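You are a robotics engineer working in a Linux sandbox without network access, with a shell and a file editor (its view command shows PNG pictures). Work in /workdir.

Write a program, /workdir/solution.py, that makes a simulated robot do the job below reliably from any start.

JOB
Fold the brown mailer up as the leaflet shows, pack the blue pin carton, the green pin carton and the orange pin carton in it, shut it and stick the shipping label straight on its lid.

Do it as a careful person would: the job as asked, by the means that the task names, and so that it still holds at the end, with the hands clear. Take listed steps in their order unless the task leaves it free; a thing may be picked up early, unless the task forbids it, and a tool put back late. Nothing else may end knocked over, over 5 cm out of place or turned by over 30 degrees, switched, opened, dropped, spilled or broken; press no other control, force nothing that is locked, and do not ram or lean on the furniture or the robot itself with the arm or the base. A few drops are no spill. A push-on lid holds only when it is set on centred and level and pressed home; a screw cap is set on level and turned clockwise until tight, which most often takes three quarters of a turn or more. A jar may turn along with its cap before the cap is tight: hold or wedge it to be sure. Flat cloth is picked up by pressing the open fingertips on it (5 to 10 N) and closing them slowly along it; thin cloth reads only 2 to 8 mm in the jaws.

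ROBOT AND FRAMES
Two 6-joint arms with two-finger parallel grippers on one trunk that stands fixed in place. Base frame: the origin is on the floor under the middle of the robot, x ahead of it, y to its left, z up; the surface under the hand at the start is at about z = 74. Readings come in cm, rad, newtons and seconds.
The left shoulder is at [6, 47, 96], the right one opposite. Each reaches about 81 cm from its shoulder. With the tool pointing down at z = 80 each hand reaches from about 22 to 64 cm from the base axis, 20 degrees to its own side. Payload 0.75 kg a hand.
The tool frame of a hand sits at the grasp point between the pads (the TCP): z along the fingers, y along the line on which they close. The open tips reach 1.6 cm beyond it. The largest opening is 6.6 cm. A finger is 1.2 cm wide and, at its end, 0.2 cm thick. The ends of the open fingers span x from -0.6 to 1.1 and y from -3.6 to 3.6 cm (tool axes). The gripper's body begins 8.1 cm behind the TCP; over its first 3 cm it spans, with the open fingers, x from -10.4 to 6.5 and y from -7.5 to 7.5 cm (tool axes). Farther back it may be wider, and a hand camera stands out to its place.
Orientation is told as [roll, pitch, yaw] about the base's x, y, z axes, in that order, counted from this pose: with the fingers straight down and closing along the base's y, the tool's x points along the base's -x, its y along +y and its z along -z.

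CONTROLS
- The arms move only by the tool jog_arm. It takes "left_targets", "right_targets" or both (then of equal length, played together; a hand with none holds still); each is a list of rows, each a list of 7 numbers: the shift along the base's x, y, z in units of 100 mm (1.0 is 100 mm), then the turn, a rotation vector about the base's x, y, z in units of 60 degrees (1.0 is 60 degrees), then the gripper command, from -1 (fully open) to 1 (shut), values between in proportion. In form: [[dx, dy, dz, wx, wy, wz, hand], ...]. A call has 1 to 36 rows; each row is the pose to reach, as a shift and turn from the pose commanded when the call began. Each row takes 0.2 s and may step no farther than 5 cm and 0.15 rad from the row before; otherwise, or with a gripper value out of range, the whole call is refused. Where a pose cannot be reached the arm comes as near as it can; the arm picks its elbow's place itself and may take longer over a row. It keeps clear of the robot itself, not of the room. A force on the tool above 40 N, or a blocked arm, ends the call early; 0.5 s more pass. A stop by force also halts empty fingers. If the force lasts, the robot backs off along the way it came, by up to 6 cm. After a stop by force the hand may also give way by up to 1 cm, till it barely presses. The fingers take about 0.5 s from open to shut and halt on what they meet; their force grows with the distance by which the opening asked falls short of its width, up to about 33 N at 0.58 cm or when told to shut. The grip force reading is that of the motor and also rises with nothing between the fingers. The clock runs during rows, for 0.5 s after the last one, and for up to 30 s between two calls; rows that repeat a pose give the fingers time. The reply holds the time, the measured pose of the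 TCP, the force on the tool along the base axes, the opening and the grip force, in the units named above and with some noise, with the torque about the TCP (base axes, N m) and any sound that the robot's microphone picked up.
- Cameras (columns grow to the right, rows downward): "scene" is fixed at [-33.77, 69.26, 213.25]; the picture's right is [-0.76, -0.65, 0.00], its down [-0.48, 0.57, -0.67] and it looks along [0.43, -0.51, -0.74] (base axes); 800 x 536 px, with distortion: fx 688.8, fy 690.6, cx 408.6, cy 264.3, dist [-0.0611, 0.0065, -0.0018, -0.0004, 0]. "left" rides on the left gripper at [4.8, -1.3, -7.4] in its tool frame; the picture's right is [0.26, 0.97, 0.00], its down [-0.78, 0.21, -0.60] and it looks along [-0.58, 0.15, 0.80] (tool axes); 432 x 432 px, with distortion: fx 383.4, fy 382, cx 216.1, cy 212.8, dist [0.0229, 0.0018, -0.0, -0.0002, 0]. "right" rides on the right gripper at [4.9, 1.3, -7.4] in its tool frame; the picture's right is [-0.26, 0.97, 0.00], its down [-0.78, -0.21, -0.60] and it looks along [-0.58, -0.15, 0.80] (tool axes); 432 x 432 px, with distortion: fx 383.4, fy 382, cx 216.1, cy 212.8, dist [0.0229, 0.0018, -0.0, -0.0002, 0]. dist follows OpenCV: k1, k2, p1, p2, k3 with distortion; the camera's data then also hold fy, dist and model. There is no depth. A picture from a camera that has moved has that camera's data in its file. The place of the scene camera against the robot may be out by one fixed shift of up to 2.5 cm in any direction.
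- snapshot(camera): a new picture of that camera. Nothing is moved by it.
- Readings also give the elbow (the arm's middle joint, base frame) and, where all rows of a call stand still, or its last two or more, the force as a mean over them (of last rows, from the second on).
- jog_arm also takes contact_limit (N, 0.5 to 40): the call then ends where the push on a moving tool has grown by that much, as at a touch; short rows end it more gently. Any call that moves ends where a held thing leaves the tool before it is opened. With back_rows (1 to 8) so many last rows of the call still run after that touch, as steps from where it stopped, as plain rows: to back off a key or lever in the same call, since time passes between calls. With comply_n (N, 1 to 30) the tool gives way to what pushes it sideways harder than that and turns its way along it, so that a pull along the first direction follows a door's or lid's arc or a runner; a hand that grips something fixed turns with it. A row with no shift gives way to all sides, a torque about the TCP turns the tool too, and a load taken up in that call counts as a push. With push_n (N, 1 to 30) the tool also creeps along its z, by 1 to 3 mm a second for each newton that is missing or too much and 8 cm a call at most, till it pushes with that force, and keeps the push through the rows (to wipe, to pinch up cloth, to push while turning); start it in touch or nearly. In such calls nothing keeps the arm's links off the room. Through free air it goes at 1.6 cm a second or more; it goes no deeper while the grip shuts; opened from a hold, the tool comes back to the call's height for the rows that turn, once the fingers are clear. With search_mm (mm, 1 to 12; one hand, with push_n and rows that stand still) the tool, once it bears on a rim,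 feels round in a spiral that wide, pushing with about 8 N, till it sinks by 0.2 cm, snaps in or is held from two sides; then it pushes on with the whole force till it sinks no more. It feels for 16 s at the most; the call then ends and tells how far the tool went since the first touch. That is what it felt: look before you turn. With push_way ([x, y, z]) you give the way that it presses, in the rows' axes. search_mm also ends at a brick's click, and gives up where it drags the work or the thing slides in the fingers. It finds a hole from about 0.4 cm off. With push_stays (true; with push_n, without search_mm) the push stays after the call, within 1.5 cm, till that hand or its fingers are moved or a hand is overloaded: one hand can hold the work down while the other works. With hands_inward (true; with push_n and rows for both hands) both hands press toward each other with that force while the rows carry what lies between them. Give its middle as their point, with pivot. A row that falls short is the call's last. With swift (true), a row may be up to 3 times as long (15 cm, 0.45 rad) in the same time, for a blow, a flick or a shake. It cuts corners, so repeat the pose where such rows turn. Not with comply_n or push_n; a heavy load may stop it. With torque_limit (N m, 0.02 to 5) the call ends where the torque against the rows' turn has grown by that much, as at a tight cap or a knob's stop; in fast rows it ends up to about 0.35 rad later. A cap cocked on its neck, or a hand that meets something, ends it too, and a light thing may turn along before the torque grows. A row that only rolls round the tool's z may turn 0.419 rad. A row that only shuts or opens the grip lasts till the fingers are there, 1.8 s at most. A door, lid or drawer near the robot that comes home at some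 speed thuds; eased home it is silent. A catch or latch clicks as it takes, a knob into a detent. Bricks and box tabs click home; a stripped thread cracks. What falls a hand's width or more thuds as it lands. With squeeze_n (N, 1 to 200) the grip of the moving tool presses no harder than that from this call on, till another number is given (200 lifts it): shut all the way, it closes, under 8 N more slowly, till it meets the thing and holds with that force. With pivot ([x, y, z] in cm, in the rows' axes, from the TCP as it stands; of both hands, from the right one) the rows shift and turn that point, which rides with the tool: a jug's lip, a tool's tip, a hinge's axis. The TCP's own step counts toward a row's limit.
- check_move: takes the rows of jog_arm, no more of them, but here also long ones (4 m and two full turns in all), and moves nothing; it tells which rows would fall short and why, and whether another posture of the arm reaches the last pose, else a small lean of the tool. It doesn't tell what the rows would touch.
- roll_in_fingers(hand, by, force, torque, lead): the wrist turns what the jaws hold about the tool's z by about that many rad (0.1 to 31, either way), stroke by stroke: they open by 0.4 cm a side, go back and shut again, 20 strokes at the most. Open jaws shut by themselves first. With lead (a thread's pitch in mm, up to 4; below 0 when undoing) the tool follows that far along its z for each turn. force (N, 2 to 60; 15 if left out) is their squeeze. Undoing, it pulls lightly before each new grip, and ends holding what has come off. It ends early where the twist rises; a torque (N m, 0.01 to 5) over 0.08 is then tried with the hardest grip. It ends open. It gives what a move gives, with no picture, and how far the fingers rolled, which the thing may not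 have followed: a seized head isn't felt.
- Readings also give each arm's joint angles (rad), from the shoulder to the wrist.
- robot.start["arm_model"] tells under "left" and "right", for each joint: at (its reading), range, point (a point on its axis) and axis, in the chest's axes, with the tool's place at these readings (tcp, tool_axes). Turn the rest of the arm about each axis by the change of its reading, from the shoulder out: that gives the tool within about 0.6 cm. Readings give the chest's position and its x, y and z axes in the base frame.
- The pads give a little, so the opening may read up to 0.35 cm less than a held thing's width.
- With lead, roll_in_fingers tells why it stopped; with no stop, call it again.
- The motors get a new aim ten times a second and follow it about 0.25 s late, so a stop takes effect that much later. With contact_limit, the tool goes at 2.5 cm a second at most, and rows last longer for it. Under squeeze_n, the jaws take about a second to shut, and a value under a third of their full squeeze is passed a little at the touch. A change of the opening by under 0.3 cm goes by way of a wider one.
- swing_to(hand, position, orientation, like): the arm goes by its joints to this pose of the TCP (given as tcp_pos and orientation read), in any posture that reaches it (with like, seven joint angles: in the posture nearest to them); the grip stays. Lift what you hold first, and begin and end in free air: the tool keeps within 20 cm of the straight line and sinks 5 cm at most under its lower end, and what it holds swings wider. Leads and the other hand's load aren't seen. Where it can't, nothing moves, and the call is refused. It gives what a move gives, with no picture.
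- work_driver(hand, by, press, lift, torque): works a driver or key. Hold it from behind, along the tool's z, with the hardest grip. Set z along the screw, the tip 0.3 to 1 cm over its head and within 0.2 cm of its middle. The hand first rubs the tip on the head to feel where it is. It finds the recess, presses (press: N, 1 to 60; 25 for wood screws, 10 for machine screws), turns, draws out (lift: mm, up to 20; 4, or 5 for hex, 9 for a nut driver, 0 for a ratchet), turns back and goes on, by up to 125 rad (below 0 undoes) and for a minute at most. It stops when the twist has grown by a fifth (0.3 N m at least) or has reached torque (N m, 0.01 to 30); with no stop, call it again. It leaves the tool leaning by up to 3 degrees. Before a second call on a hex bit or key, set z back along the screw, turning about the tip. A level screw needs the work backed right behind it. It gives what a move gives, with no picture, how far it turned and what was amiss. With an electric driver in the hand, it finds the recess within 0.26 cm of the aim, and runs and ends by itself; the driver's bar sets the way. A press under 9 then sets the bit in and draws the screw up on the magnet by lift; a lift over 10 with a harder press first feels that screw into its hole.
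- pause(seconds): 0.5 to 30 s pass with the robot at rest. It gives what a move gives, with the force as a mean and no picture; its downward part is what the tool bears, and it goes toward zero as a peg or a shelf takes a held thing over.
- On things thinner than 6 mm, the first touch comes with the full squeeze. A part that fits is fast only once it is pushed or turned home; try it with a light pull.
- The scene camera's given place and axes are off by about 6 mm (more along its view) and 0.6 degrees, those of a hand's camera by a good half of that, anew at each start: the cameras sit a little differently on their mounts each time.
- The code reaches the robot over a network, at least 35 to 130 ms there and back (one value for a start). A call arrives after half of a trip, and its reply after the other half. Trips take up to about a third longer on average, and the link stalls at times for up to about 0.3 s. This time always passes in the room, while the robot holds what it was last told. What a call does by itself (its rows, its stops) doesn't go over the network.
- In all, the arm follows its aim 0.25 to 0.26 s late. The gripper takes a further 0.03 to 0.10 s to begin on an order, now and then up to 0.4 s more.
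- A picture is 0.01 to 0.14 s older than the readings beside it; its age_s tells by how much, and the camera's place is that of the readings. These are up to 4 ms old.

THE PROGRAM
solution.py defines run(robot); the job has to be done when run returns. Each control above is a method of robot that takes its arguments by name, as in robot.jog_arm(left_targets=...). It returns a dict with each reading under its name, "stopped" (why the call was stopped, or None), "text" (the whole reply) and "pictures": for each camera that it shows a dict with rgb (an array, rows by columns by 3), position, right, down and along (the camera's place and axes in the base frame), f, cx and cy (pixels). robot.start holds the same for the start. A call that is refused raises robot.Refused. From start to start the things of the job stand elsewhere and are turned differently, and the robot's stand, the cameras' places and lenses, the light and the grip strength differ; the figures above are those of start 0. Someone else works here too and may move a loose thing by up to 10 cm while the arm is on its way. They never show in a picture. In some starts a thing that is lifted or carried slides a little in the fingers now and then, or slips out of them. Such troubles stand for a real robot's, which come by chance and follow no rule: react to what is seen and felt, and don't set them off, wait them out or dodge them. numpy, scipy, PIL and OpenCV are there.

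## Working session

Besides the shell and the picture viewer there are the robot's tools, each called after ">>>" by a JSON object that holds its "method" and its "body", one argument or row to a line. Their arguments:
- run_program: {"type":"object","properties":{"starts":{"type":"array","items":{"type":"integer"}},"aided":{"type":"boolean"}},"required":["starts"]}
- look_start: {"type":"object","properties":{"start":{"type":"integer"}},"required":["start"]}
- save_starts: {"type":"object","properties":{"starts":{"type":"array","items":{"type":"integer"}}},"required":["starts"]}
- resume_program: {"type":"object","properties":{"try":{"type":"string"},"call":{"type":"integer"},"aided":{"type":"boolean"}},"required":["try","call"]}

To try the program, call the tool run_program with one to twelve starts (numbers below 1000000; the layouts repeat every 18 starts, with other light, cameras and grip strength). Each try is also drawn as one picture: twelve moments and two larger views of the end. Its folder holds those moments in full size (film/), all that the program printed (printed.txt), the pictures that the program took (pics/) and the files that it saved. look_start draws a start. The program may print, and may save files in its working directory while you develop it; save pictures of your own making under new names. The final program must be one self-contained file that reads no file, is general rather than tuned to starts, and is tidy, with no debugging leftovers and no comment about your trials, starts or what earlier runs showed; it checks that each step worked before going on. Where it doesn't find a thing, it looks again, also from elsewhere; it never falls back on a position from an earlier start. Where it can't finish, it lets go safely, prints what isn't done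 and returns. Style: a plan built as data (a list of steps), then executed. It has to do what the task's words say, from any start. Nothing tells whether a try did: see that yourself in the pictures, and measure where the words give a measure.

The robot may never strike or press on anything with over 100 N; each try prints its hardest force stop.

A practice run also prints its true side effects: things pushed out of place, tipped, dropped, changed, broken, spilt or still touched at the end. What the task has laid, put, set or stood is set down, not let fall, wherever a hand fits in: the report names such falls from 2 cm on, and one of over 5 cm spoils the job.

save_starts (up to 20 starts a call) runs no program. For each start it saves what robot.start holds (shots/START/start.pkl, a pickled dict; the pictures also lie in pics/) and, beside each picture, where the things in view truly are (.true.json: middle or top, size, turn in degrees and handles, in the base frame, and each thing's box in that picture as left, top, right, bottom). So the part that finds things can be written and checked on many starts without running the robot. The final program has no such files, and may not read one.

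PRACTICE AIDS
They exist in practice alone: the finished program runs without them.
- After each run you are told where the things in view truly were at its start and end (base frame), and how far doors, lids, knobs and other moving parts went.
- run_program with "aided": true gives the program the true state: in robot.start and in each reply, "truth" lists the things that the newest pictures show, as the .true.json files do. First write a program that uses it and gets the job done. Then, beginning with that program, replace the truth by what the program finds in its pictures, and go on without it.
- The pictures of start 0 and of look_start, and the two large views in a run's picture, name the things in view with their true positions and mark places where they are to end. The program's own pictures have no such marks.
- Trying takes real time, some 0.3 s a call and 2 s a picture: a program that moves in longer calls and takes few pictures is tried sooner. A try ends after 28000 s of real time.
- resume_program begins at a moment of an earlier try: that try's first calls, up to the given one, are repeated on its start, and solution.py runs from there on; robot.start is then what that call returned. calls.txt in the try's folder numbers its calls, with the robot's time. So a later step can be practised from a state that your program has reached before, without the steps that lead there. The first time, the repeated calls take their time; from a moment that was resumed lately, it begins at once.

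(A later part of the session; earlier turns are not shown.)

```bash
cd /workdir/dev; cat fold2.py; cat devrun.py mk.py
```

```text
TABLE = 74.0
U, V = np.array([1.0, 0, 0]), np.array([0, 1.0, 0])
OTHER = {'left': 'right', 'right': 'left'}
USE_OFF = True
FLAP = 64
NOSAVE = ('arms',)


def cos(a):
    return np.cos(np.radians(a))


def sin(a):
    return np.sin(np.radians(a))


def leaning(azimuth, lean):
    """The pointing direction of a tool whose wrist leans by so many degrees toward this azimuth."""
    return -np.array([cos(azimuth) * sin(lean), sin(azimuth) * sin(lean), cos(lean)])


class Job:
    def __init__(self, robot):
        self.arms = Arms(robot)
        self.tray, self.folds, self.lane = None, {}, 3.0

    def look(self):
        if not DRY:
            self.arms.robot.snapshot(camera='scene')
            self.tray, self.folds = true_pose(self), true_folds(self)
            S(self, 'look')

    def aimed(self, point, along, closing, spot=TIP):
        return self.tray @ tip(point, tool(along, closing), spot)

    def toward(self, vector):
        return self.tray[:3, :3] @ vector


def stand_by(job, hand):
    s = SIDE[hand]
    return job.aimed([-5, s * 24, 14], leaning(s * 100, 15), V)


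def press(job, force, width=0.0, rise=6.0, **poses):
    arms = job.arms
    arms.go(free=True, **{h: way(shifted(T, rise * UP), ZERO, width) for h, T in poses.items()})
    arms.go(step=2, **{h: shifted(T, 0.6 * UP) for h, T in poses.items()})
    arms.settle(*poses)
    arms.go(step=0.4, **{h: way(T, -6 * UP) for h, T in poses.items()})
    arms.go(**{h: way(arms.at(h), -force * UP) for h in poses})
    S(job, 'press', *poses)


def let_go(job, *hands, rise=11.0):
    arms = job.arms
    if hands:
        arms.go(**{h: [way(None, ZERO), shifted(arms.aim[h], rise * UP)] for h in hands})


def wall_hold(job, hand):
    s = SIDE[hand]
    return job.aimed([0.5, s * 17.3, CARD], leaning(s * 90, 45), s * U, np.array([1.0, 0, 1.6]))


def base_hold(job, hand):
    s = SIDE[hand]
    return job.aimed([-1.0, s * 6.0, CARD], leaning(s * 115, 5), -V)


def slide(job, goal, hands, carried=()):
    arms, start = job.arms, job.tray
    paths = {}
    for h in hands + carried:
        grip = inv(start) @ arms.aim[h]
        poses = [between(start, goal, t) @ grip for t in np.linspace(0, 1, 5)]
        down = arms.push[h] * UP
        paths[h] = [way(B, down + 0.4 * abs(down[2]) * unit(B[:3, 3] - A[:3, 3])) for A, B in zip(poses, poses[1:])] + [way(None, down)]
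    arms.go(step=1.5, angle=0.06, **paths)
    job.tray = goal
    S(job, 'slid', *hands)


def place_blank(job):
    job.look()
    press(job, 10, 4.0, **{h: job.aimed([0, s * 13.5, CARD], leaning(s * 90, 20), s * U, np.array([1.0, 0, 1.6])) for h, s in SIDE.items()})
    slide(job, pose([32, job.lane, TABLE]), HANDS)
    let_go(job, *HANDS)
    job.look()


def squeeze_flaps(job, angle=75, load=10.0):
    """Presses on the edges of both side flaps at once, so that they buckle up at their inner creases."""
    arms = job.arms
    slip = {h: np.zeros(3) for h in HANDS}

    def finger(hand, a, back=0.0, up=0.0):
        s = SIDE[hand]
        point = [0.5, s * (18.7 + (7.27 + back) * cos(a)), (7.27 + back) * sin(a) + up] + slip[hand]
        return job.aimed(point, leaning(s * 90, 10 + 0.2 * a), V, TIP + [0, s * 3.3, 0])

    def astray(hand):
        return job.tray[:3, :3].T @ (arms.at(hand)[:3, 3] - finger(hand, 0)[:3, 3])

    def thrust(hand, a, force):
        return job.toward([0, -SIDE[hand] * force * cos(a), -force * sin(a)])
    arms.go(free=True, **{h: way(finger(h, 0, 1.0, 6), ZERO, 6.6) for h in HANDS})
    arms.go(step=2, **{h: finger(h, 0, 1.0, 0.6) for h in HANDS})
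    arms.settle(*HANDS, within=0.2)
    arms.go(step=0.4, **{h: way(finger(h, 0, 1.0), -7 * UP) for h in HANDS})
    for h in HANDS:
        slip[h] += astray(h) * UP
    S(job, f'land', *HANDS)
    arms.go(step=0.3, **{h: [way(finger(h, 0), thrust(h, 0, load) - 5 * UP), way(None, thrust(h, 0, load) - 2 * UP)] for h in HANDS})
    for h in HANDS:
        slip[h] += astray(h) * V
    S(job, f'load {slip}', *HANDS)
    job.moving = [h + ' inner' for h in HANDS]
    arms.go(step=1, **{h: [way(finger(h, a), thrust(h, a, load - a / 20) + UP * cos(a)) for a in np.linspace(0, angle, 9)[1:]] for h in HANDS})
    job.folds.update({h + ' inner': angle for h in HANDS})
    S(job, 'up', *HANDS)
    arms.go(step=1.5, **{h: way(finger(h, angle, 1.5), ZERO) for h in HANDS})
    job.folds.update({h + ' inner': 32 for h in HANDS})
    S(job, 'off', *HANDS)


def flap_grip(job, hand, u, lean, angle=FLAP, r=4.8, out=0.0):
    s = SIDE[hand]
    along = -np.array([0, s * cos(angle), sin(angle)])
    normal = np.array([0, sin(angle), -s * cos(angle)])
    R = turn(normal * np.radians(lean)) @ tool(along, normal)
    return job.tray @ pose([u, s * 18.7, 0.15] - r * along + s * out * normal, R)


def take_flap_paths(job, hand, u, lean):
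    s = SIDE[hand]
    grip = flap_grip(job, hand, u, lean)
    spot = TIP + [0, s * 3.3, 0]
    outside = [tip(apply(job.tray, [u, s * v, h]), grip[:3, :3], spot) for v, h in ((27.2, 6), (27.0, 1.2))]
    return [way(outside[0], ZERO, 6.6), outside[1], flap_grip(job, hand, u, lean, r=5.1, out=1.0), way(grip, None, 2.0), way(None, None, 0.0)]


def rock(job, u, angle):
    """Rocks the blank that both hands hold over the crease at u, so that the table bends the wall beyond it."""
    arms = job.arms
    grips = {h: inv(job.tray) @ arms.aim[h] for h in HANDS}
    job.moving = list(PANELS)

    def at(hand, a):
        R = ry(np.radians(a) * np.sign(u))
        return way(job.tray @ pose(np.array([u, 0, 0]) - R @ [u, 0, 0], R) @ grips[hand], job.toward([np.sign(u) * 2.0 * (a > 0), 0, -7 if a > 0 else -2]))
    arms.go(step=2, angle=0.1, hold=6, **{h: [at(h, a) for a in np.linspace(0, angle, 6)] for h in HANDS})
    S(job, 'rocked', *HANDS)
    arms.go(step=2, angle=0.13, **{h: [at(h, a) for a in np.linspace(angle, 0, 5)[1:]] for h in HANDS})
    job.folds['back' if u > 0 else 'front'] = 0.5 * (angle - 7)
    job.moving = []
    S(job, 'flat', *HANDS)


def drop_flaps(job, *hands):
    arms = job.arms
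    job.moving = [h + ' inner' for h in HANDS]
    arms.go(**{h: [way(None, ZERO, 3.0), way(None, None, 6.0), arms.aim[h] @ pose([0, 0, -7])] for h in hands})
    job.folds.update({h + ' inner': 32 for h in hands})
    job.moving = []


def bear_down(job, hand, force):
    arms = job.arms
    arms.go(step=0.4, **{hand: way(shifted(arms.aim[hand], -0.7 * UP), -6 * UP)})
    arms.go(**{hand: way(arms.at(hand), -force * UP)})
    S(job, 'bears', hand)


def start_back(job):
    arms = job.arms
    job.moving = [h + ' inner' for h in HANDS]
    arms.go(step=2, angle=0.14, hold=2, **{h: take_flap_paths(job, h, 3.7, -3) for h in HANDS})
    job.folds.update({h + ' inner': FLAP for h in HANDS})
    S(job, 'pinched', *HANDS)
    rock(job, 5.65, 55)
    drop_flaps(job, 'left')
    job.moving = [h + ' inner' for h in HANDS]
    bear_down(job, 'right', 12)
    job.look()


def raise_back(job):
    arms = job.arms

    def finger(a, off=0.8, v=7.3):
        along = leaning(np.interp(a, (30, 70, 110, 150), (95, 90, 75, 62)), np.interp(a, (25, 55, 150), (63, 75, 68)))
        return job.aimed([5.65 + 22.6 * cos(a) + off * sin(a), v, 0.15 + 22.6 * sin(a) - off * cos(a)], along, U)
    arms.go(free=True, left=way(shifted(finger(22, 5.5, 15.5), 6 * UP), ZERO, 0.0))
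    arms.go(left=[finger(22, 5.5, 12), finger(22, 5.5)])
    S(job, 'under', 'left')
    job.moving = list(PANELS)
    for stage in (np.linspace(22, 90, 7), np.linspace(100, 146, 5)):
        arms.go(step=3, left=[finger(a) for a in stage])
        job.folds['back'] = min(stage[-1], 137)
        S(job, 'raising', 'left', 'right')
    arms.pause(9)
    S(job, 'held', 'left')
    arms.go(left=[finger(a) for a in range(135, 64, -10)] + [finger(65, v=21)])
    job.folds['back'] = 79
    job.moving = []
    job.look()


def carry(job):
    arms = job.arms
    goal = pose([44, job.lane, TABLE])
    grip = inv(job.tray) @ arms.aim['right']
    arms.go(free=True, left=stand_by(job, 'left'), right=way(None, ZERO))
    job.moving = list(PANELS)
    arms.go(step=2, right=shifted(goal @ grip, 0.3 * UP))
    job.tray = goal
    drop_flaps(job, 'right')
    job.look()


def lift_front(job, angle=70, load=12.0):
    arms = job.arms
    slip = np.zeros(3)

    def finger(a, back=0.0, up=0.0):
        point = [-5.65 - (7.3 + back) * cos(a), -8.3, (7.3 + back) * sin(a) + up] + slip
        return job.tray @ tip(point, ry(-np.radians(9 + 0.15 * a)) @ tool(leaning(90, 18), U), np.array([1.0, -1.5, 1.6]))

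    def astray():
        return job.tray[:3, :3].T @ (arms.at('left')[:3, 3] - finger(0)[:3, 3])

    def thrust(a):
        return job.toward([load * cos(a), 0, -load * sin(a)])
    hold = job.aimed([2.7, -10.7, CARD], leaning(-94, 50), -U, np.array([1.0, 0, 1.6]))
    arms.go(free=True, left=[job.aimed([-12, 20, 12], leaning(100, 15), V), way(finger(0, 1.0, 6), ZERO, 3.0)], right=[stand_by(job, 'right'), shifted(hold, job.toward([-2, -4, 8]))])
    press(job, 22, rise=4, right=hold)
    arms.go(step=2, left=finger(0, 1.0, 0.6))
    arms.settle('left', within=0.2)
    arms.go(step=0.4, left=way(finger(0, 1.0), -7 * UP))
    slip += astray() * UP
    S(job, 'land', 'left')
    down = arms.push['right']
    arms.go(step=0.3, left=[way(finger(0), thrust(0) - 5 * UP), way(None, thrust(0) - 2 * UP)], right=way(None, down - 0.6 * thrust(0)))
    slip += astray() * U
    S(job, f'load {slip}', 'left', 'right')
    job.moving = ['front']
    angles = np.linspace(0, angle, 9)[1:]
    arms.go(step=1, left=[way(finger(a), thrust(a) + 2.5 * UP * cos(a)) for a in angles], right=[way(None, down - 0.6 * thrust(0) * cos(a)) for a in angles])
    job.folds['front'] = angle
    S(job, 'up', 'left', 'right')
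    arms.go(step=1.5, left=way(finger(angle, 1.5), ZERO), right=way(None, down))
    job.folds['front'] = 33
    job.moving = []
    S(job, 'off', 'left')


def bend_front(job):
    arms = job.arms

    def finger(a, r=5.5, off=0.4):
        R = ry(-np.radians(np.interp(a, (25, 70, 140), (14, 24, 15)))) @ tool(leaning(90, 18), U)
        return job.tray @ tip([-5.65 - r * cos(a) - off * sin(a), -7.5, 0.15 + r * sin(a) - off * cos(a)], R)
    arms.go(step=2.5, left=[way(finger(42, 10.5), None, 0.0), finger(15, 8.8)])
    job.moving = ['front']
    for stage, end in (([finger(22, 7.2), finger(35, 6.0)] + [finger(a) for a in np.linspace(50, 90, 4)], 90), ([finger(a) for a in np.linspace(105, 142, 4)], 137)):
        arms.go(step=1.2, left=stage)
        job.folds['front'] = end
        S(job, 'front', 'left', 'right')
    arms.pause(9)
    S(job, 'held', 'left')
    arms.go(step=1.5, left=[finger(a) for a in (120, 100, 80)] + [finger(70, 5.5, 1.5), shifted(finger(70, 5.5, 1.5), 6 * UP)])
    job.folds['front'] = 80
    job.moving = []
    job.look()


def ear_finger(job, hand, wall, a, up=0.0):
    s, w = SIDE[hand], 1 if wall == 'back' else -1
    frame = panel_frames(job.folds)[wall]
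    point = apply(frame, [w * (5.65 + 4.6), s * (10.49 + 4.0 * cos(a) + 0.6 * sin(a)), 0.15 + 4.0 * sin(a) - 0.6 * cos(a)]) + up * UP
    if wall == 'front':
        return job.aimed(point, leaning(s * 90, 20), s * U)
    azimuth, lean, roll = (np.interp(a, (10, 50, 95, 150), k) for k in ((95, 105, 150, 182), (48, 36, 24, 31), (-15, -30, -45, -40)))
    along = leaning(s * azimuth, lean)
    return job.aimed(point, along, turn(along * np.radians(s * roll)) @ np.cross(UP, along))


def fold_ears(job, hand):
    arms, s = job.arms, SIDE[hand]
    for wall in ('back', 'front'):
        name = f'{hand} {wall} ear'
        start = ear_finger(job, hand, wall, -15)
        outside = shifted(start, job.toward([0, s * 4, 2.5]))
        arms.go(free=True, **{hand: [way(shifted(outside, job.toward([-3, s * 3, 4])), ZERO, 0.0), outside]})
        arms.go(step=2, **{hand: start})
        job.moving = [name]
        arms.go(step=1.3, **{hand: [ear_finger(job, hand, wall, a) for a in np.linspace(5, 165, 9)]})
        job.folds[name] = 160
        S(job, name, hand)
        arms.pause(2)
        arms.go(step=1.5, **{hand: [ear_finger(job, hand, wall, 130), ear_finger(job, hand, wall, 100, 1)]})
        job.folds[name] = 88
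        job.moving = []
        arms.go(**{hand: shifted(arms.aim[hand], job.toward([0, s * 6, 5]))})
        S(job, 'off', hand)
    job.look()


def hold_base(job, hand):
    arms = job.arms
    let_go(job, *[h for h in HANDS if arms.push[h].any()])
    arms.go(free=True, **{h: stand_by(job, h) for h in HANDS})
    arms.go(free=True, **{hand: way(shifted(base_hold(job, hand), job.toward([-5, SIDE[hand] * 14, 13])), ZERO, 0.0)})
    press(job, 18, rise=11, **{hand: base_hold(job, hand)})


def roll_side(job, hand):
    arms, s, holder = job.arms, SIDE[hand], OTHER[hand]

    arms.go(free=True, **{hand: stand_by(job, hand)})

    def finger(outer, inner, r, tilt, width=0.0, off=0.4):
        flap = outer + inner
        point = [-1.5, s * (10.82 + 7.75 * cos(outer) + r * cos(flap) + off * sin(flap)), 0.15 + 7.75 * sin(outer) + r * sin(flap) - off * cos(flap)]
        R = rx(-s * np.radians(tilt)) @ tool(leaning(180, min(4 + 0.5 * outer, 22)), V)
        return way(job.tray @ tip(point, R, TIP - [0, s * width / 2, 0]), None, width)
    start = job.folds[hand + ' inner'] + job.folds.get(hand + ' top', 0)
    job.moving = [hand + ' inner', hand + ' outer', hand + ' top']
    arms.go(step=2.5, **{hand: [finger(0, start, 11, 22, off=2), finger(0, start, 7.5, 22, off=2), finger(0, start, 4.5, 22, off=1.5)]})
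    for stage in ([finger(0, 80, 4.5, 20), finger(15, 85, 4.6, 16), finger(30, 85, 4.6, 12)], [finger(a, 85, 4.8, 8) for a in (45, 60, 75, 90)]):
        arms.go(step=1.2, **{hand: stage})
        S(job, 'outer', hand)
    job.folds.update({hand + ' outer': 90, hand + ' inner': 85})
    arms.go(step=1.2, **{hand: [finger(90, 85, 5, 0, 0.0), finger(90, 85, 5.2, 0, 3.3), finger(90, 85, 5.2, 0, 6.6)]})
    S(job, 'opened', hand)

    def jaws(z, width, v):
        return way(job.aimed([-1.5, s * v, z], leaning(180, 22), V), None, width)
    arms.go(**{holder: [way(None, ZERO), shifted(arms.aim[holder], 4 * UP), shifted(arms.aim[holder], job.toward([0, -s * 2, 9]))]})
    arms.go(free=True, **{holder: shifted(arms.aim[holder], job.toward([-4, -s * 10, 2]))})
    arms.go(step=1.2, **{hand: jaws(3.5, 6.6, 8.7)})
    job.folds[hand + ' inner'] = 135
    S(job, 'down', hand)
    arms.go(step=0.4, hold=3, **{hand: jaws(3.0, 0.0, 10.47)})
    job.folds.update({hand + ' top': 90, hand + ' inner': 90})
    S(job, 'squeezed', hand)
    arms.go(hold=1, **{hand: jaws(3.0, 3.0, 10.47)})
    arms.go(**{hand: jaws(11, 3.0, 10.47)})
    job.moving = []
    job.look()


def carton_grip(centre, yaw, hand='left'):
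    for lean in range(0, 41, 5):
        best = []
        for flip in (0, 180):
            long = np.array([cos(yaw + flip), sin(yaw + flip), 0])
            home = np.sign(long @ (np.array([6, 47, 0]) - centre))
            T = tip([centre[0], centre[1], TABLE + 0.45], tool(-UP - np.tan(np.radians(lean)) * home * long, np.cross(UP, long)))
            if reachable(hand, T) and reachable(hand, shifted(T, 8 * UP + 1.5 * unit(T[:3, 3] - [6, 47, 96]))):
                best.append((abs(inverse(hand, T)[5]), flip, T))
        if best:
            return min(best)[2]


def park(job):
    arms = job.arms
    job.look()
    if DRY:
        return
    for x in (42, 34, 26):
        for attempt in range(3):
            job.look()
            things = sorted((t for n, t in arms.robot.truth.items() if n.endswith('carton') and t['centre'][1] < 42), key=lambda t: -t['centre'][1])
            if not things:
                return
            t = things[0]
            c = np.array(t['centre'])
            grip = carton_grip(c, t['yaw'])
            arms.go(free=True, left=way(shifted(grip, 5 * UP), ZERO, 5.5))
            arms.go(step=2, left=[grip, way(None, None, 0.0)], hold=3)
            S(job, t['name'], 'left')
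            held = inv(pose(c, rz(np.radians(t['yaw'])))) @ grip
            spots = [pose([x, 48, c[2] + 0.15], rz(np.radians(a))) @ held for a in (90, -90)]
            spot = min((T for T in spots if reachable('left', T)), key=lambda T: abs(inverse('left', T)[5] - inverse('left', grip)[5]))
            try:
                arms.go(left=[shifted(grip, 2.8 * UP), shifted(spot, 2.8 * UP), shifted(spot, UP), spot], hold=1)
            except Trouble:
                arms.go(left=way(shifted(arms.aim['left'], 6 * UP), None, 5.5))
                arms.go(free=True, left=pose([35, 45, 90], DOWN))
                continue
            arms.go(left=[way(None, None, 5.0), way(), shifted(spot, 6 * UP)])
            break


PLAN = [(park,), (place_blank,), (squeeze_flaps,), (start_back,), (raise_back,), (carry,), (lift_front,), (bend_front,), (fold_ears, 'left'), (hold_base, 'left'), (fold_ears, 'right'), (roll_side, 'right'), (hold_base, 'right'), (roll_side, 'left')]


import pickle, builtins, copy
np.set_printoptions(precision=2,suppress=True,linewidth=200)
if not DRY:
    _out=open('out.txt','w')
    def print(*a,**k): builtins.print(*a,file=_out,flush=True,**k)
OFF={'right':np.radians([-1.2,0.5,-1.0,3.2,-0.7,1.2]),'left':np.radians([0,-0.6,1.2,0,-1.0,-1.0])}
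SHORT={'front wall':'front','back wall':'back','lid':'lid','tuck flap':'tuck'}
for _s in HANDS:
    for _n,_k in(('outer wall','outer'),('wall top','top'),('inner wall','inner'),('front ear','front ear'),('back ear','back ear'),('lid wing','wing')): SHORT[_s+' '+_n]=_s+' '+_k
class Tap:
    def __init__(s,robot): s.r=robot; s.start=robot.start; s.Refused=robot.Refused; s.log=[('start',None,robot.start)]; s.truth={t['name']:t for t in robot.start.get('truth',[])}; s.base=0; s.fresh=set()
    def __getattr__(s,n):
        def f(**k):
            r=getattr(s.r,n)(**k); s.log.append((n,k,r)); s.truth.update({t['name']:t for t in r.get('truth',[])}); s.fresh={t['name'] for t in r.get('truth',[])}
            extra=[l for l in r['text'].split('\n') if l.strip() and not l.startswith(('left_','right_','chest','clock','left joints','right joints','stops so'))]
            if extra and n!='snapshot': print('   !',s.base+len(s.log)-1,extra)
            return r
        return f
def true_folds(job):
    R=job.arms.robot; t=R.truth; f={k:t['brown mailer '+n]['now'] for n,k in SHORT.items() if 'brown mailer '+n in t}
    for w,sg,kids in(('back',1,('left back ear','right back ear','lid')),('front',-1,('left front ear','right front ear'))):
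        if 'brown mailer '+w+' wall' not in R.fresh and 'brown mailer' in R.fresh:
            for k in kids:
                if 'brown mailer '+k in R.fresh and abs(f[k])<8:
                    p=apply(inv(true_pose(job)),t['brown mailer '+k]['centre']); f[w]=np.degrees(np.arctan2(p[2]-0.15,sg*p[0]-5.65)); break
    return f
def true_pose(job): m=job.arms.robot.truth['brown mailer']; return pose([m['centre'][0],m['centre'][1],74.0],rz(np.radians(m['yaw']+90)))
def S(job,tag='',*hands):
    if DRY: return
    a=job.arms; R=a.robot; m=R.truth.get('brown mailer'); ab=lambda k:k if ' ' not in k else k[0].upper()+''.join(w[0] for w in k.split()[1:])
    o=f'[{R.base+len(R.log)-1}] {tag}'
    for h in hands: o+=f' {h[0]}: e{a.at(h)[:3,3]-a.aim[h][:3,3]} F{a.force(h).round(0)} w{a.opening(h)}'
    if m: o+=f" | {m['centre']} y{m['yaw']+90:.0f} t{m['tilt']:.0f} "+' '.join(f"{ab(k)}{'=' if any(SHORT.get(n[13:])==k for n in R.fresh) else '~'}{v:.0f}" for k,v in true_folds(job).items() if abs(v)>1.5)
    print(o)
def run(robot):
    tap=Tap(robot); job=Job(tap); a=job.arms; marks={}
    if USE_OFF: a.offset=dict(OFF); a.aim={h:a.at(h) for h in HANDS}
    if RESUME:
        tap.base,da,dj,tr=pickle.loads(RESUME[1]); a.__dict__.update(da); job.__dict__.update(dj); tap.truth={**tr,**tap.truth}
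    def mark(n):
        marks[n]=pickle.dumps((tap.base+len(tap.log)-1,{k:v for k,v in a.__dict__.items() if k not in('robot','reply','raw','q')},{k:v for k,v in job.__dict__.items() if k not in NOSAVE},tap.truth))
        pickle.dump(marks,open('marks.pkl','wb')); print('==',n,'call',tap.base+len(tap.log)-1,'t',a.reply['clock'])
    try:
        names=['_'.join([p[0].__name__]+[str(x).replace(' ','') for x in p[1:]]) for p in PLAN]
        names=[n+('' if n not in names[:i] else str(names[:i].count(n)+1)) for i,n in enumerate(names)]
        for n,p in list(zip(names,PLAN))[names.index(RESUME[2]) if RESUME else 0:]:
            mark(n)
            if n==STOP: break
            p[0](job,*p[1:])
        else: mark('end')
    except Exception:
        import traceback; print(traceback.format_exc()[-500:]); mark('fail')
    finally: pickle.dump(tap.log,open('log.pkl','wb'))
import sys,pickle,glob
a=sys.argv[1:]; res=None; stop=None
if '%' in a: i=a.index('%'); stop=a[i+1]; a=a[:i]+a[i+2:]
if '@' in a:
    i=a.index('@'); t,m=a[i+1],a[i+2]; first=a[i+3] if len(a)>i+3 else m; a=a[:i]
    d=glob.glob(f'/workdir/runs/{t}*')[0]; M=pickle.load(open(d+'/marks.pkl','rb')); res=(m,M[m],first)
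    print('try',d.split('/')[-1],'call',pickle.loads(M[m])[0])
open('/workdir/solution.py','w').write(f'RESUME={res!r}\nDRY=False\nSTOP={stop!r}\n'+''.join(open(f).read() for f in ['kin.py','arms.py','model.py']+a+['devrun.py']))
```

```bash
cd /workdir/dev; cat x4.py
```

```text
def slant(s, azimuth, lean, roll):
    """Tool axes: rolled about the vertical, then with the wrist leaning toward the azimuth; mirrored for s = -1."""
    return turn(np.radians(lean) * np.array([-sin(s * azimuth), cos(s * azimuth), 0])) @ rz(np.radians(s * roll)) @ DOWN


def blend(x, table):
    return [np.interp(x, list(table), column) for column in zip(*table.values())]


def behind_back(job, hand, a, r=20.0, v=7.0, off=0.7, tray=None):
    s = SIDE[hand]
    high = blend(a, {30: (95, 63, -90), 60: (100, 75, -90), 90: (88, 73, -90), 120: (70, 68, -80)})
    R = slant(s, *blend(r, {5.8: (60, 30, -30), 13: (52, 42, -45), 20: high}))
    return (job.tray if tray is None else tray) @ tip([5.65 + r * cos(a) + off * sin(a), s * v, 0.15 + r * sin(a) - off * cos(a)], R)


def raise_back(job):
    arms = job.arms
    arms.go(free=True, left=way(shifted(behind_back(job, 'left', 22, 22.6, 15.5, 5.5), 6 * UP), ZERO, 0.0))
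    arms.go(left=[behind_back(job, 'left', 22, 22.6, v, 5.5) for v in (12, 7.3)])
    job.moving = list(PANELS)
    arms.go(step=3, left=[behind_back(job, 'left', a, 22.6, 7.3) for a in np.linspace(22, 118, 9)])
    job.folds['back'] = 110
    S(job, 'raised', 'left', 'right')


def crease_back(job, depth=166):
    arms = job.arms
    job.moving = list(PANELS)
    arms.go(step=2.5, left=[behind_back(job, 'left', 120, 13, 5), behind_back(job, 'left', 125, 5.8, 2, 0.5)])
    job.folds['back'] = 125
    S(job, 'low', 'left', 'right')
    for a in (140, 155, 161, 167):
        normal = job.toward([-sin(a), 0, cos(a)])
        arms.go(step=1, hold=1, left=way(behind_back(job, 'left', a, 5.8, 2, 0.4), np.interp(a, (130, 148), (4, 14)) * normal))
        job.folds['back'] = a
        S(job, f'press {a}', 'left', 'right')
        job.look()
        if job.folds['back'] > 148:
            break
    arms.pause(3)
    arms.go(step=2.5, left=[way(behind_back(job, 'left', 125, 5.8, 2), ZERO), behind_back(job, 'left', 112, 13, 5), behind_back(job, 'left', 100),
                            behind_back(job, 'left', 75), behind_back(job, 'left', 75, v=22)])
    job.folds['back'] = 88
    job.moving = []
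    job.look()


def tilted(tray, u, angle):
    R = ry(np.radians(angle))
    return tray @ pose(np.array([u, 0, 0]) - R @ [u, 0, 0], R)


def wall_grip(tray, hand, a, r=5.0, lean=10.0):
    s = SIDE[hand]
    normal = np.array([sin(a), 0, cos(a)])
    R = turn(normal * np.radians(-s * lean)) @ tool([cos(a), 0, -sin(a)], s * normal)
    return tray @ pose([-5.65 - r * cos(a), s * 8.0, 0.15 + r * sin(a)], R)


def bear_down(job, hand, force):
    arms = job.arms
    arms.go(step=0.4, **{hand: way(shifted(arms.aim[hand], -0.5 * UP), -8 * UP)})
    arms.go(**{hand: way(arms.at(hand), -force * UP)})
    if not DRY and abs(force - arms.force(hand)[2]) > 4:
        arms.go(**{hand: way(None, -(2 * force - arms.force(hand)[2]) * UP)})
    S(job, 'bears', hand)


def shift_tray(job, hand, x, y, force=25):
    arms = job.arms
    grip, job.tray = inv(job.tray) @ arms.at(hand), pose([x, y, TABLE])
    job.moving = list(PANELS)
    foot = [-5.65, 0, 0.15]
    R = ry(np.radians(0 if DRY else np.clip(87.5 - job.folds['front'], -6, 6)))
    arms.go(step=1.5, **{hand: [way(arms.at(hand), -3 * UP), job.tray @ pose(foot - R @ foot, R) @ grip]})
    if force > 10:
        bear_down(job, hand, force)
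    job.moving = []
    job.look()


def take_front(job, tilt=47):
    arms, flat = job.arms, job.tray
    grip = inv(flat) @ arms.aim['right']
    job.moving = list(PANELS)
    arms.go(free=True, left=way(wall_grip(tilted(flat, 5.65, tilt + 12), 'left', 0, 13), None, 6.0), right=way(None, -2 * UP))
    arms.go(step=2, angle=0.1, right=[tilted(flat, 5.65, a) @ grip for a in np.linspace(0, tilt, 5)[1:]])
    job.tray = tilted(flat, 5.65, tilt)
    S(job, 'tilted', 'right')
    arms.go(step=2, hold=2, left=[wall_grip(job.tray, 'left', 0, 10), wall_grip(job.tray, 'left', 0), way(None, None, 2.0), way(None, None, 0.0)])
    S(job, 'pinched', 'left', 'right')
    drop_flaps(job, 'right')
    job.moving = list(PANELS)
    goal = pose([43.5, job.lane, TABLE])
    path = [wall_grip(tilted(between(flat, goal, t), 5.65, tilt * k), 'left', a) for t, k, a in ((0.4, 0.75, 20), (0.8, 0.4, 45), (1, 0.1, 75))]
    arms.go(step=2, left=path, right=[way(), way(), shifted(arms.aim['right'], [0, -3, 6])])
    job.tray, job.folds['front'] = goal, 75
    S(job, 'down', 'left')
    arms.go(step=1, hold=8, left=[way(wall_grip(goal, 'left', 90), -5 * UP), wall_grip(goal, 'left', 104)])
    job.folds['front'] = 104
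    S(job, 'over', 'left')
    arms.go(step=1, left=wall_grip(goal, 'left', 90))
    job.folds['front'] = 89
    job.moving = ['front']
    bear_down(job, 'left', 14)
    job.look()


EAR_WAYS = {
    'back': {-30: (77, 52, 104, 2.8, 4.4), 10: (86, 50, 106, 3.0, 4.4), 35: (94, 47, 109, 3.1, 4.4), 55: (101, 44, 112, 3.1, 4.3), 75: (103, 38, 123, 3.3, 4.3),
             95: (107, 41, 138, 3.3, 4.3), 115: (107, 51, 198, 3.4, 4.3), 135: (110, 53, 208, 3.2, 4.3), 155: (111, 55, 215, 2.9, 4.2)},
    'front': {-28: (105, 50, 135, 3.6, 4.3), 90: (96, 48, 135, 3.6, 4.3), 155: (80, 54, 135, 3.6, 4.3)}}


def ear_finger(job, hand, wall, a, up=0.0):
    s, w = SIDE[hand], 1 if wall == 'back' else -1
    *lean, h, r = blend(a, EAR_WAYS[wall])
    point = apply(panel_frames({wall: 87})[wall], [w * (5.65 + h), s * (10.49 + r * cos(a) + 0.6 * sin(a)), 0.15 + r * sin(a) - 0.6 * cos(a)])
    return job.tray @ tip(point + [0, s * 0.015 * max(-a, 0), up], slant(s, *lean))


def ear(job, hand, wall):
    arms, s = job.arms, SIDE[hand]
    name = f'{hand} {wall} ear'
    start = ear_finger(job, hand, wall, -50 if wall == 'back' else -28)
    outside = shifted(start, job.toward([0, s * 2, 4]))
    arms.go(free=True, **{hand: [way(shifted(outside, job.toward([0, s * 2, 6])), ZERO, 0.0), outside]})
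    arms.go(step=2, **{hand: start})
    job.moving = [name]
    for stage in ((-25, -5, 15, 35, 55, 75), (95, 115, 135, 155, 168)):
        arms.go(step=1.3, **{hand: [ear_finger(job, hand, wall, a) for a in stage]})
        job.folds[name] = stage[-1]
        S(job, f'ear {stage[-1]}', hand)
    arms.pause(1)
    arms.go(step=1.5, **{hand: [ear_finger(job, hand, wall, a) for a in (135, 115, 95)] + [ear_finger(job, hand, wall, 72, 0.5)]})
    job.folds[name] = 88
    arms.go(**{hand: shifted(arms.aim[hand], job.toward([-1, s * 6, 7]))})
    job.moving = []
    job.look()


def push_lid(job, hand):
    arms = job.arms
    arms.go(free=True, **{hand: [shifted(arms.aim[hand], job.toward([-3, SIDE[hand] * 10, 1])), behind_back(job, hand, 62, v=24)]})
    job.moving = ['back', 'lid', 'tuck']
    arms.go(**{hand: [behind_back(job, hand, a) for a in (62, 80, 93, 93, 70)] + [behind_back(job, hand, 70, v=24)]})
    job.folds['back'] = 88
    job.moving = []
    job.look()


def square_front(job, hand):
    arms = job.arms
    foot, R = np.array([-5.65, 0, 0.15]), ry(np.radians(0 if DRY else np.clip(0.75 * (87.5 - job.folds['front']), -7, 7)))
    job.moving = ['front']
    arms.go(hold=1, **{hand: job.tray @ pose(foot - R @ foot, R) @ inv(job.tray) @ arms.aim[hand]})
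    job.moving = []
    job.look()


def raise_side(job, hand):
    arms, s = job.arms, SIDE[hand]

    def grip(outer, flap, r, lean=12, width=0.0, inward=0.0):
        along = -np.array([0, s * cos(flap), sin(flap)])
        normal = np.array([0, sin(flap), -s * cos(flap)])
        R = turn(normal * np.radians(-lean)) @ tool(along, normal)
        hinge = np.array([-3.5, s * (10.82 + 7.31 * cos(outer)), 0.15 + 7.31 * sin(outer)])
        return way(job.tray @ tip(hinge - r * along - s * inward * normal, R, TIP + [0, s * max(width - 0.3, 0) / 2, 0]), None, width)

    def fork(outer, flap):
        return grip(outer, flap, -0.7 * cos(flap - outer), inward=0.3 * sin(flap - outer))
    job.moving = [hand + ' inner', hand + ' outer', hand + ' top', 'front']
    path = take_flap_paths(job, hand, -3.0, 0)
    arms.go(free=True, **{hand: path[0]})
    arms.go(step=2, angle=0.14, hold=2, **{hand: path[1:]})
    S(job, 'pinched', hand)
    arms.go(step=1.5, **{hand: [grip(25, 64, 3.8, 3), grip(55, 70, 3.9, 5), grip(88, 82, 3.9)]})
    S(job, 'raised', hand)
    arms.go(step=2, **{hand: [grip(56, 76, 3.9), grip(50, 74, 3.9, 12, 3.0), grip(48, 72, 9.5, 12, 4.0)]})
    job.folds.update({hand + ' outer': 48, hand + ' inner': 30})
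    job.look()


CALIPER = {65: (50, 10, 2.3, -2.0), 80: (40, 11, 2.3, -2.0), 95: (26, 15, 2.3, -1.8), 110: (20, 17, 2.5, -1.5), 130: (15, 22, 3.1, -1.0), 160: (8, 26, 3.1, -0.4), 180: (0, 28, 3.1, 0)}


def caliper(job, hand, bend, width=None, out=0.0, up=0.0, steeper=0.0):
    """The jaws astride the side wall's top, one tip on the outer wall and one on the flap, which is bent in so far."""
    s = SIDE[hand]
    lean, back, depth, u = blend(bend, CALIPER)
    R = rx(-s * np.radians(lean - steeper)) @ ry(-np.radians(back)) @ DOWN
    if width is None:
        width = min((depth * sin(bend) + 0.33 + np.interp(bend, (65, 180), (0, 0.6))) / -cos(bend + lean), 6.6)
    return way(job.tray @ tip([u, s * (11.0 + out), 7.5 - depth + up], R, TIP + [0, s * width / 2, 0]), None, width)


def roll_side(job, hand):
    arms, holder = job.arms, OTHER[hand]
    job.moving = [hand + ' inner', hand + ' outer', hand + ' top', 'front']
    arms.go(free=True, **{hand: caliper(job, hand, 65, 1, 12.5, 6.5, 10)})
    arms.go(step=2, **{hand: [caliper(job, hand, 65, *k) for k in ((1, 11, 1, 10), (1, 8, -2.0, 4), (3, 5.5, -1.6), (6.6, 3.5, -1.0))]})
    S(job, 'near', hand, holder)
    for stage in ((65,), (80, 95), (110, 130), (145, 160)):
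        arms.go(step=1.2, **{hand: [caliper(job, hand, b) for b in stage]})
        b = stage[-1]
        job.folds.update({hand + ' outer': 90, hand + ' top': max(b - 95, 0), hand + ' inner': min(b, 95)})
        S(job, f'bend {b}', hand, holder)


def astride(job, hand, lean, slack=0.0, down=0.0, reach=1.3, up=0.0):
    """The inner pad across the side wall's top edge and the outer fingertip against the wall."""
    s = SIDE[hand]
    R = rx(-s * np.radians(lean)) @ ry(-np.radians(np.interp(lean, (0, 55), (26, 8)))) @ DOWN
    apart = (0.95 + reach * sin(abs(lean))) / cos(lean)
    T = job.tray @ tip([-0.5, s * 10.0, 7.7 + up], R, TIP - [0, s * (apart + max(slack, 0)) / 2, reach])
    return way(T, job.toward([0, -s * down * lean / 160, -down]), max(apart + slack, 0.0))


def close_side(job, hand):
    arms = job.arms
    arms.options = {'squeeze_n': 24}
    arms.go(step=1, hold=3, **{hand: [astride(job, hand, 10, 0.6, reach=2.6), astride(job, hand, 10, -2, 4, 2.6)]})
    arms.go(step=0.3, angle=0.05, hold=2, **{hand: [astride(job, hand, 8, -2, 26, 2.8), astride(job, hand, 0, -2, 30, 3.6)]})
    S(job, 'dragged', hand)
    arms.options = {'squeeze_n': 200}
    arms.go(**{hand: [astride(job, hand, 0, -2, 0, 3.6), astride(job, hand, 0, 1.5, 0, 3.6)]})


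def bear_on(job, hand, stages):
    """Presses stage by stage, each from where the hand has got to; tells whether the tabs were heard to click."""
    arms, slip = job.arms, np.zeros(3)
    for stage in stages:
        arms.go(step=0.5, angle=0.09, hold=1, **{hand: [way(shifted(T, slip), *rest) for T, *rest in (astride(job, hand, *k) for k in stage)]})
        slip += arms.at(hand)[:3, 3] - arms.aim[hand][:3, 3]
        S(job, f'bear {stage[-1]} {slip}', hand)
        if 'click' in arms.reply.get('text', ''):
            return True
    return DRY


def press_ridge(job, hand):
    arms = job.arms
    arms.go(step=1.2, **{hand: [astride(job, hand, 15, 1.5, reach=2.2, up=0.3), astride(job, hand, 40, 1.5, up=1.0), astride(job, hand, 63, 0.6, reach=1.0, up=1.3),
                                astride(job, hand, 63, -0.5, 3, 1.0, 0.8)]})
    bear_on(job, hand, (((63, -0.5, 12, 1.0, 0.3), (62, 0.3, 30, 1.0)), ((57, 0.3, 33, 1.0),), ((52, 0.2, 33, 1.0),), ((47, 0.1, 32, 1.0),)))


def lock_side(job, hand):
    arms = job.arms
    arms.go(step=1.2, **{hand: [astride(job, hand, 47, 0.8, 0, 1.0, 0.3), astride(job, hand, 20, 1.5, 0, 2.2), astride(job, hand, 3, 1.3, 0, 3.2)]})
    arms.options = {'squeeze_n': 24}
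    arms.go(hold=4, **{hand: astride(job, hand, 3, -2, 0, 3.2)})
    S(job, 'squeezed', hand)
    if not bear_on(job, hand, [[(lean, -2, down, 3.2)] for lean, down in ((6, 24), (2, 29), (6, 31), (0, 33), (5, 34), (-2, 34), (8, 34))]):
        raise Trouble('no click')
    arms.options = {'squeeze_n': 200}
    arms.go(**{hand: [way(None, ZERO), way(None, None, 3.0), way(), astride(job, hand, 0, 2, up=5)]})
    job.folds.update({hand + ' top': 80, hand + ' inner': 100})
    arms.go(free=True, **{hand: aside(job, hand)})
    job.moving = []
    job.look()


def take_wall(job, hand):
    arms = job.arms
    job.moving = ['front']
    grip = shifted(wall_grip(job.tray, hand, job.folds['front'] + 2, 5.0, 14), job.toward([0, -SIDE[hand] * 2.0, 0]))
    arms.go(free=True, **{hand: [way(shifted(grip, job.toward([-2, SIDE[hand] * 4, 7])), ZERO, 3.5), shifted(grip, 5.5 * UP)]})
    arms.go(step=2, hold=2, **{hand: [grip, way(None, None, 0.0)]})
    S(job, 'held', hand)
    job.moving = []
    job.look()


def release(job, hand):
    arms = job.arms
    job.moving = ['front']
    arms.go(**{hand: [way(None, ZERO), way(None, None, 3.0), way(), arms.aim[hand] @ pose([0, 0, -7])]})
    arms.go(free=True, **{hand: aside(job, hand)})
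    job.moving = []
    job.look()


def aside(job, hand):
    return pose([30, SIDE[hand] * 25, 93], slant(SIDE[hand], 110, 10, 0))


def pack(job, colour, level):
    arms = job.arms
    job.look()
    t = {'centre': [34, 48, 74.8], 'yaw': 90} if DRY else arms.robot.truth[colour + ' pin carton']
    c = np.array(t['centre'])
    grip = carton_grip(c, t['yaw'])
    long = np.array([cos(t['yaw']), sin(t['yaw']), 0])
    grip = tip([c[0], c[1], TABLE + 0.5], tool(-UP - 0.25 * np.sign(long[1]) * long, U), np.array([0.3, 0, 1.6]))
    arms.go(free=True, left=way(shifted(grip, 5 * UP), ZERO, 5.5))
    arms.go(step=2, left=[grip, way(None, None, 0.0)], hold=3)
    S(job, 'held', 'left')
    held = inv(pose(c, rz(np.radians(t['yaw'] % 180)))) @ grip

    def spot(u, v, z):
        return job.tray @ pose([u, v, z], ry(-np.radians(3)) @ rz(np.pi / 2)) @ held
    rest = 1.15 + 1.6 * level
    arms.go(left=[way(shifted(grip, 9.5 * UP), 3 * UP), spot(-4, 22, 10.3), spot(-3, 0, 10.3), spot(-1.2, 0, 9.8)])
    arms.settle('left')
    S(job, 'over', 'left')
    arms.go(step=1.5, left=[spot(-1.1, 0, rest + 0.5), way(spot(-1.1, 0, rest), -2 * UP)])
    S(job, 'down', 'left')
    arms.go(step=2, left=[way(None, ZERO, 3.9), way(), spot(-1.2, 0, 9), spot(-4, 6, 11)])
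    job.look()
    if not DRY:
        print([(n, apply(inv(job.tray), k['centre']).round(1), k['yaw'], k['tilt']) for n, k in arms.robot.truth.items() if n.endswith('carton')])


def on_panel(job, name, **folds):
    return job.tray @ panel_frames({**job.folds, **{k.replace('_', ' '): v for k, v in folds.items()}})[name]


def fold_tuck(job, hand):
    arms, s = job.arms, SIDE[hand]

    def grip(a, back=0.0):
        R = tool([-cos(55), -s * sin(55), 0], [0, 0, -s])
        return on_panel(job, 'tuck', tuck=a) @ pose(np.array([28.0, s * 6.5, 0.15]) - back * R[:, 2], R)
    job.moving = ['tuck']
    arms.go(free=True, **{hand: way(grip(0, 7), ZERO, 5.0)})
    arms.go(step=2, hold=2, **{hand: [grip(0), way(None, None, 1.5), way(None, None, 0.0)]})
    S(job, 'pinched', hand)
    for stage in ((20, 40), (60, 80, 100, 120)):
        arms.go(step=1.5, **{hand: [grip(a) for a in stage]})
        S(job, f'tuck {stage[-1]}', hand)
    arms.go(step=2, **{hand: [grip(95), grip(72), way(None, None, 4.0), way(), grip(68, 7)]})
    job.folds['tuck'] = 66
    job.moving = []
    job.look()


def start_wings(job):
    arms = job.arms

    def grip(hand, a, back=0.0):
        s = SIDE[hand]
        R = tool([-sin(35), -s * cos(35), 0], [0, 0, -s])
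        return on_panel(job, hand + ' wing', **{hand + '_wing': a}) @ pose(np.array([19.8, s * 14.2, 0.15]) - back * R[:, 2], R)
    job.moving = [h + ' wing' for h in HANDS]
    arms.go(free=True, **{h: way(grip(h, 0, 7), ZERO, 5.0) for h in HANDS})
    arms.go(step=2, hold=2, **{h: [grip(h, 0), way(None, None, 1.5), way(None, None, 0.0)] for h in HANDS})
    S(job, 'pinched', *HANDS)
    arms.go(step=1.5, **{h: [grip(h, a) for a in (20, 40, 60)] for h in HANDS})
    S(job, 'wings', *HANDS)
    arms.go(step=2, **{h: [grip(h, 35), way(None, None, 4.5), way(), grip(h, 30, 6)] for h in HANDS})
    job.folds.update({h + ' wing': 28 for h in HANDS})
    job.look()


def guide_wings(job):
    arms = job.arms

    def corner(hand, a, lid=0.0, off=0.15, width=4.6):
        s = SIDE[hand]
        R = tool([-sin(40), -s * 0.8 * cos(40), 0.6 * cos(40)], [0, -s * 0.6 * s, -0.8 * s])
        point = [21.0, s * (9.7 + 3.0 * cos(a) + off * sin(a)), 0.15 + 3.0 * sin(a) - off * cos(a)]
        return way(on_panel(job, 'lid', lid=lid) @ tip(point, R, TIP - [0, s * width / 2, 0]), ZERO, width)
    job.moving = ['lid']
    arms.go(free=True, **{h: corner(h, 0, 0, 6, 5.4) for h in HANDS})
    arms.go(step=1.5, **{h: [corner(h, 25, 0, 1.5, 5.4)] + [corner(h, a, 0, width=5.4) for a in (45, 75, 108)] for h in HANDS})
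    job.folds.update({h + ' wing': 105 for h in HANDS})
    S(job, 'in', *HANDS)
    for stage in ((3, 15, 25), (38, 52)):
        arms.go(step=1.2, **{h: [corner(h, 108, b, width=4.1) for b in stage] for h in HANDS})
        job.folds['lid'] = stage[-1]
        S(job, f'lid {stage[-1]}', *HANDS)
    arms.go(step=1.5, **{h: [corner(h, 100, 36, 0.5, 5.0), corner(h, 90, 30, 3, 6.6)] for h in HANDS})
    job.folds['lid'] = 27
    job.folds.update({h + ' wing': 88 for h in HANDS})
    job.look()


def shut_lid(job):
    arms = job.arms

    def on_lid(lid, off=0.0, force=0.0):
        R = slant(-1, 95, 32, -90)
        return way(tip(apply(on_panel(job, 'lid', lid=lid), [22.0, -4.0, -off]), job.tray[:3, :3] @ R), -force * UP, 0.0)

    def on_tuck(lid, a, r=4.3, off=0.0):
        R = slant(1, 140, 52, 0)
        return way(tip(apply(on_panel(job, 'tuck', lid=lid, tuck=a), [23.88 + r, 3.5, -off]), job.tray[:3, :3] @ R), ZERO, 0.0)
    job.moving = ['lid']
    now = job.folds['lid']
    arms.go(free=True, right=on_lid(now - 10, 4), left=on_tuck(now, 45, off=6))
    arms.go(step=1.5, right=[on_lid(now - 5, 1), on_lid(45)], left=[way(), on_tuck(45, 60, off=1.5)])
    job.folds['lid'] = 45
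    S(job, 'ready', *HANDS)
    arms.go(step=1.2, right=[on_lid(45), on_lid(50)], left=[on_tuck(45, 85), on_tuck(50, 115)])
    job.folds.update(lid=50, tuck=115)
    S(job, 'tuck bent', *HANDS)
    arms.go(step=1, right=[on_lid(60), on_lid(70)], left=[on_tuck(60, 115), on_tuck(70, 108, 2.0)])
    job.folds.update(lid=70, tuck=105)
    S(job, 'tuck in', *HANDS)
    arms.go(step=1.5, right=[way(), on_lid(80)], left=[on_tuck(70, 100, 1.5, 3), shifted(on_tuck(70, 100, 1.5, 3)[0], [0, 6, 4])])
    S(job, 'lower', 'right')
    arms.go(step=0.6, hold=2, right=on_lid(92, force=14))
    job.folds.update(lid=90, tuck=90)
    S(job, 'shut', 'right')
    arms.go(step=1, right=[on_lid(90), on_lid(90, 7)])
    job.look()


def setup(job):
    job.tray = pose([31.5, job.lane, TABLE])
    job.folds = {'left inner': 30, 'right inner': 30}
    job.arms.aim = {h: stand_by(job, h) for h in HANDS}


def side(hand):
    return [(ear, hand, 'back'), (ear, hand, 'front'), (raise_side, hand), (push_lid, hand), (square_front, OTHER[hand]), (roll_side, hand), (close_side, hand), (press_ridge, hand), (lock_side, hand)]


PLAN = [(setup,), (start_back,), (raise_back,), (crease_back,), (take_front,), (shift_tray, 'left', 42, 3), *side('right'), (shift_tray, 'left', 38, 0, 0), (release, 'left'), (take_wall, 'right'), (shift_tray, 'right', 42, -2), *side('left'),
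        (shift_tray, 'right', 38, 3, 0), (release, 'right'), (pack, 'orange', 0), (pack, 'blue', 1), (pack, 'green', 2), (fold_tuck, 'left'), (start_wings,), (guide_wings,), (shut_lid,)]
```

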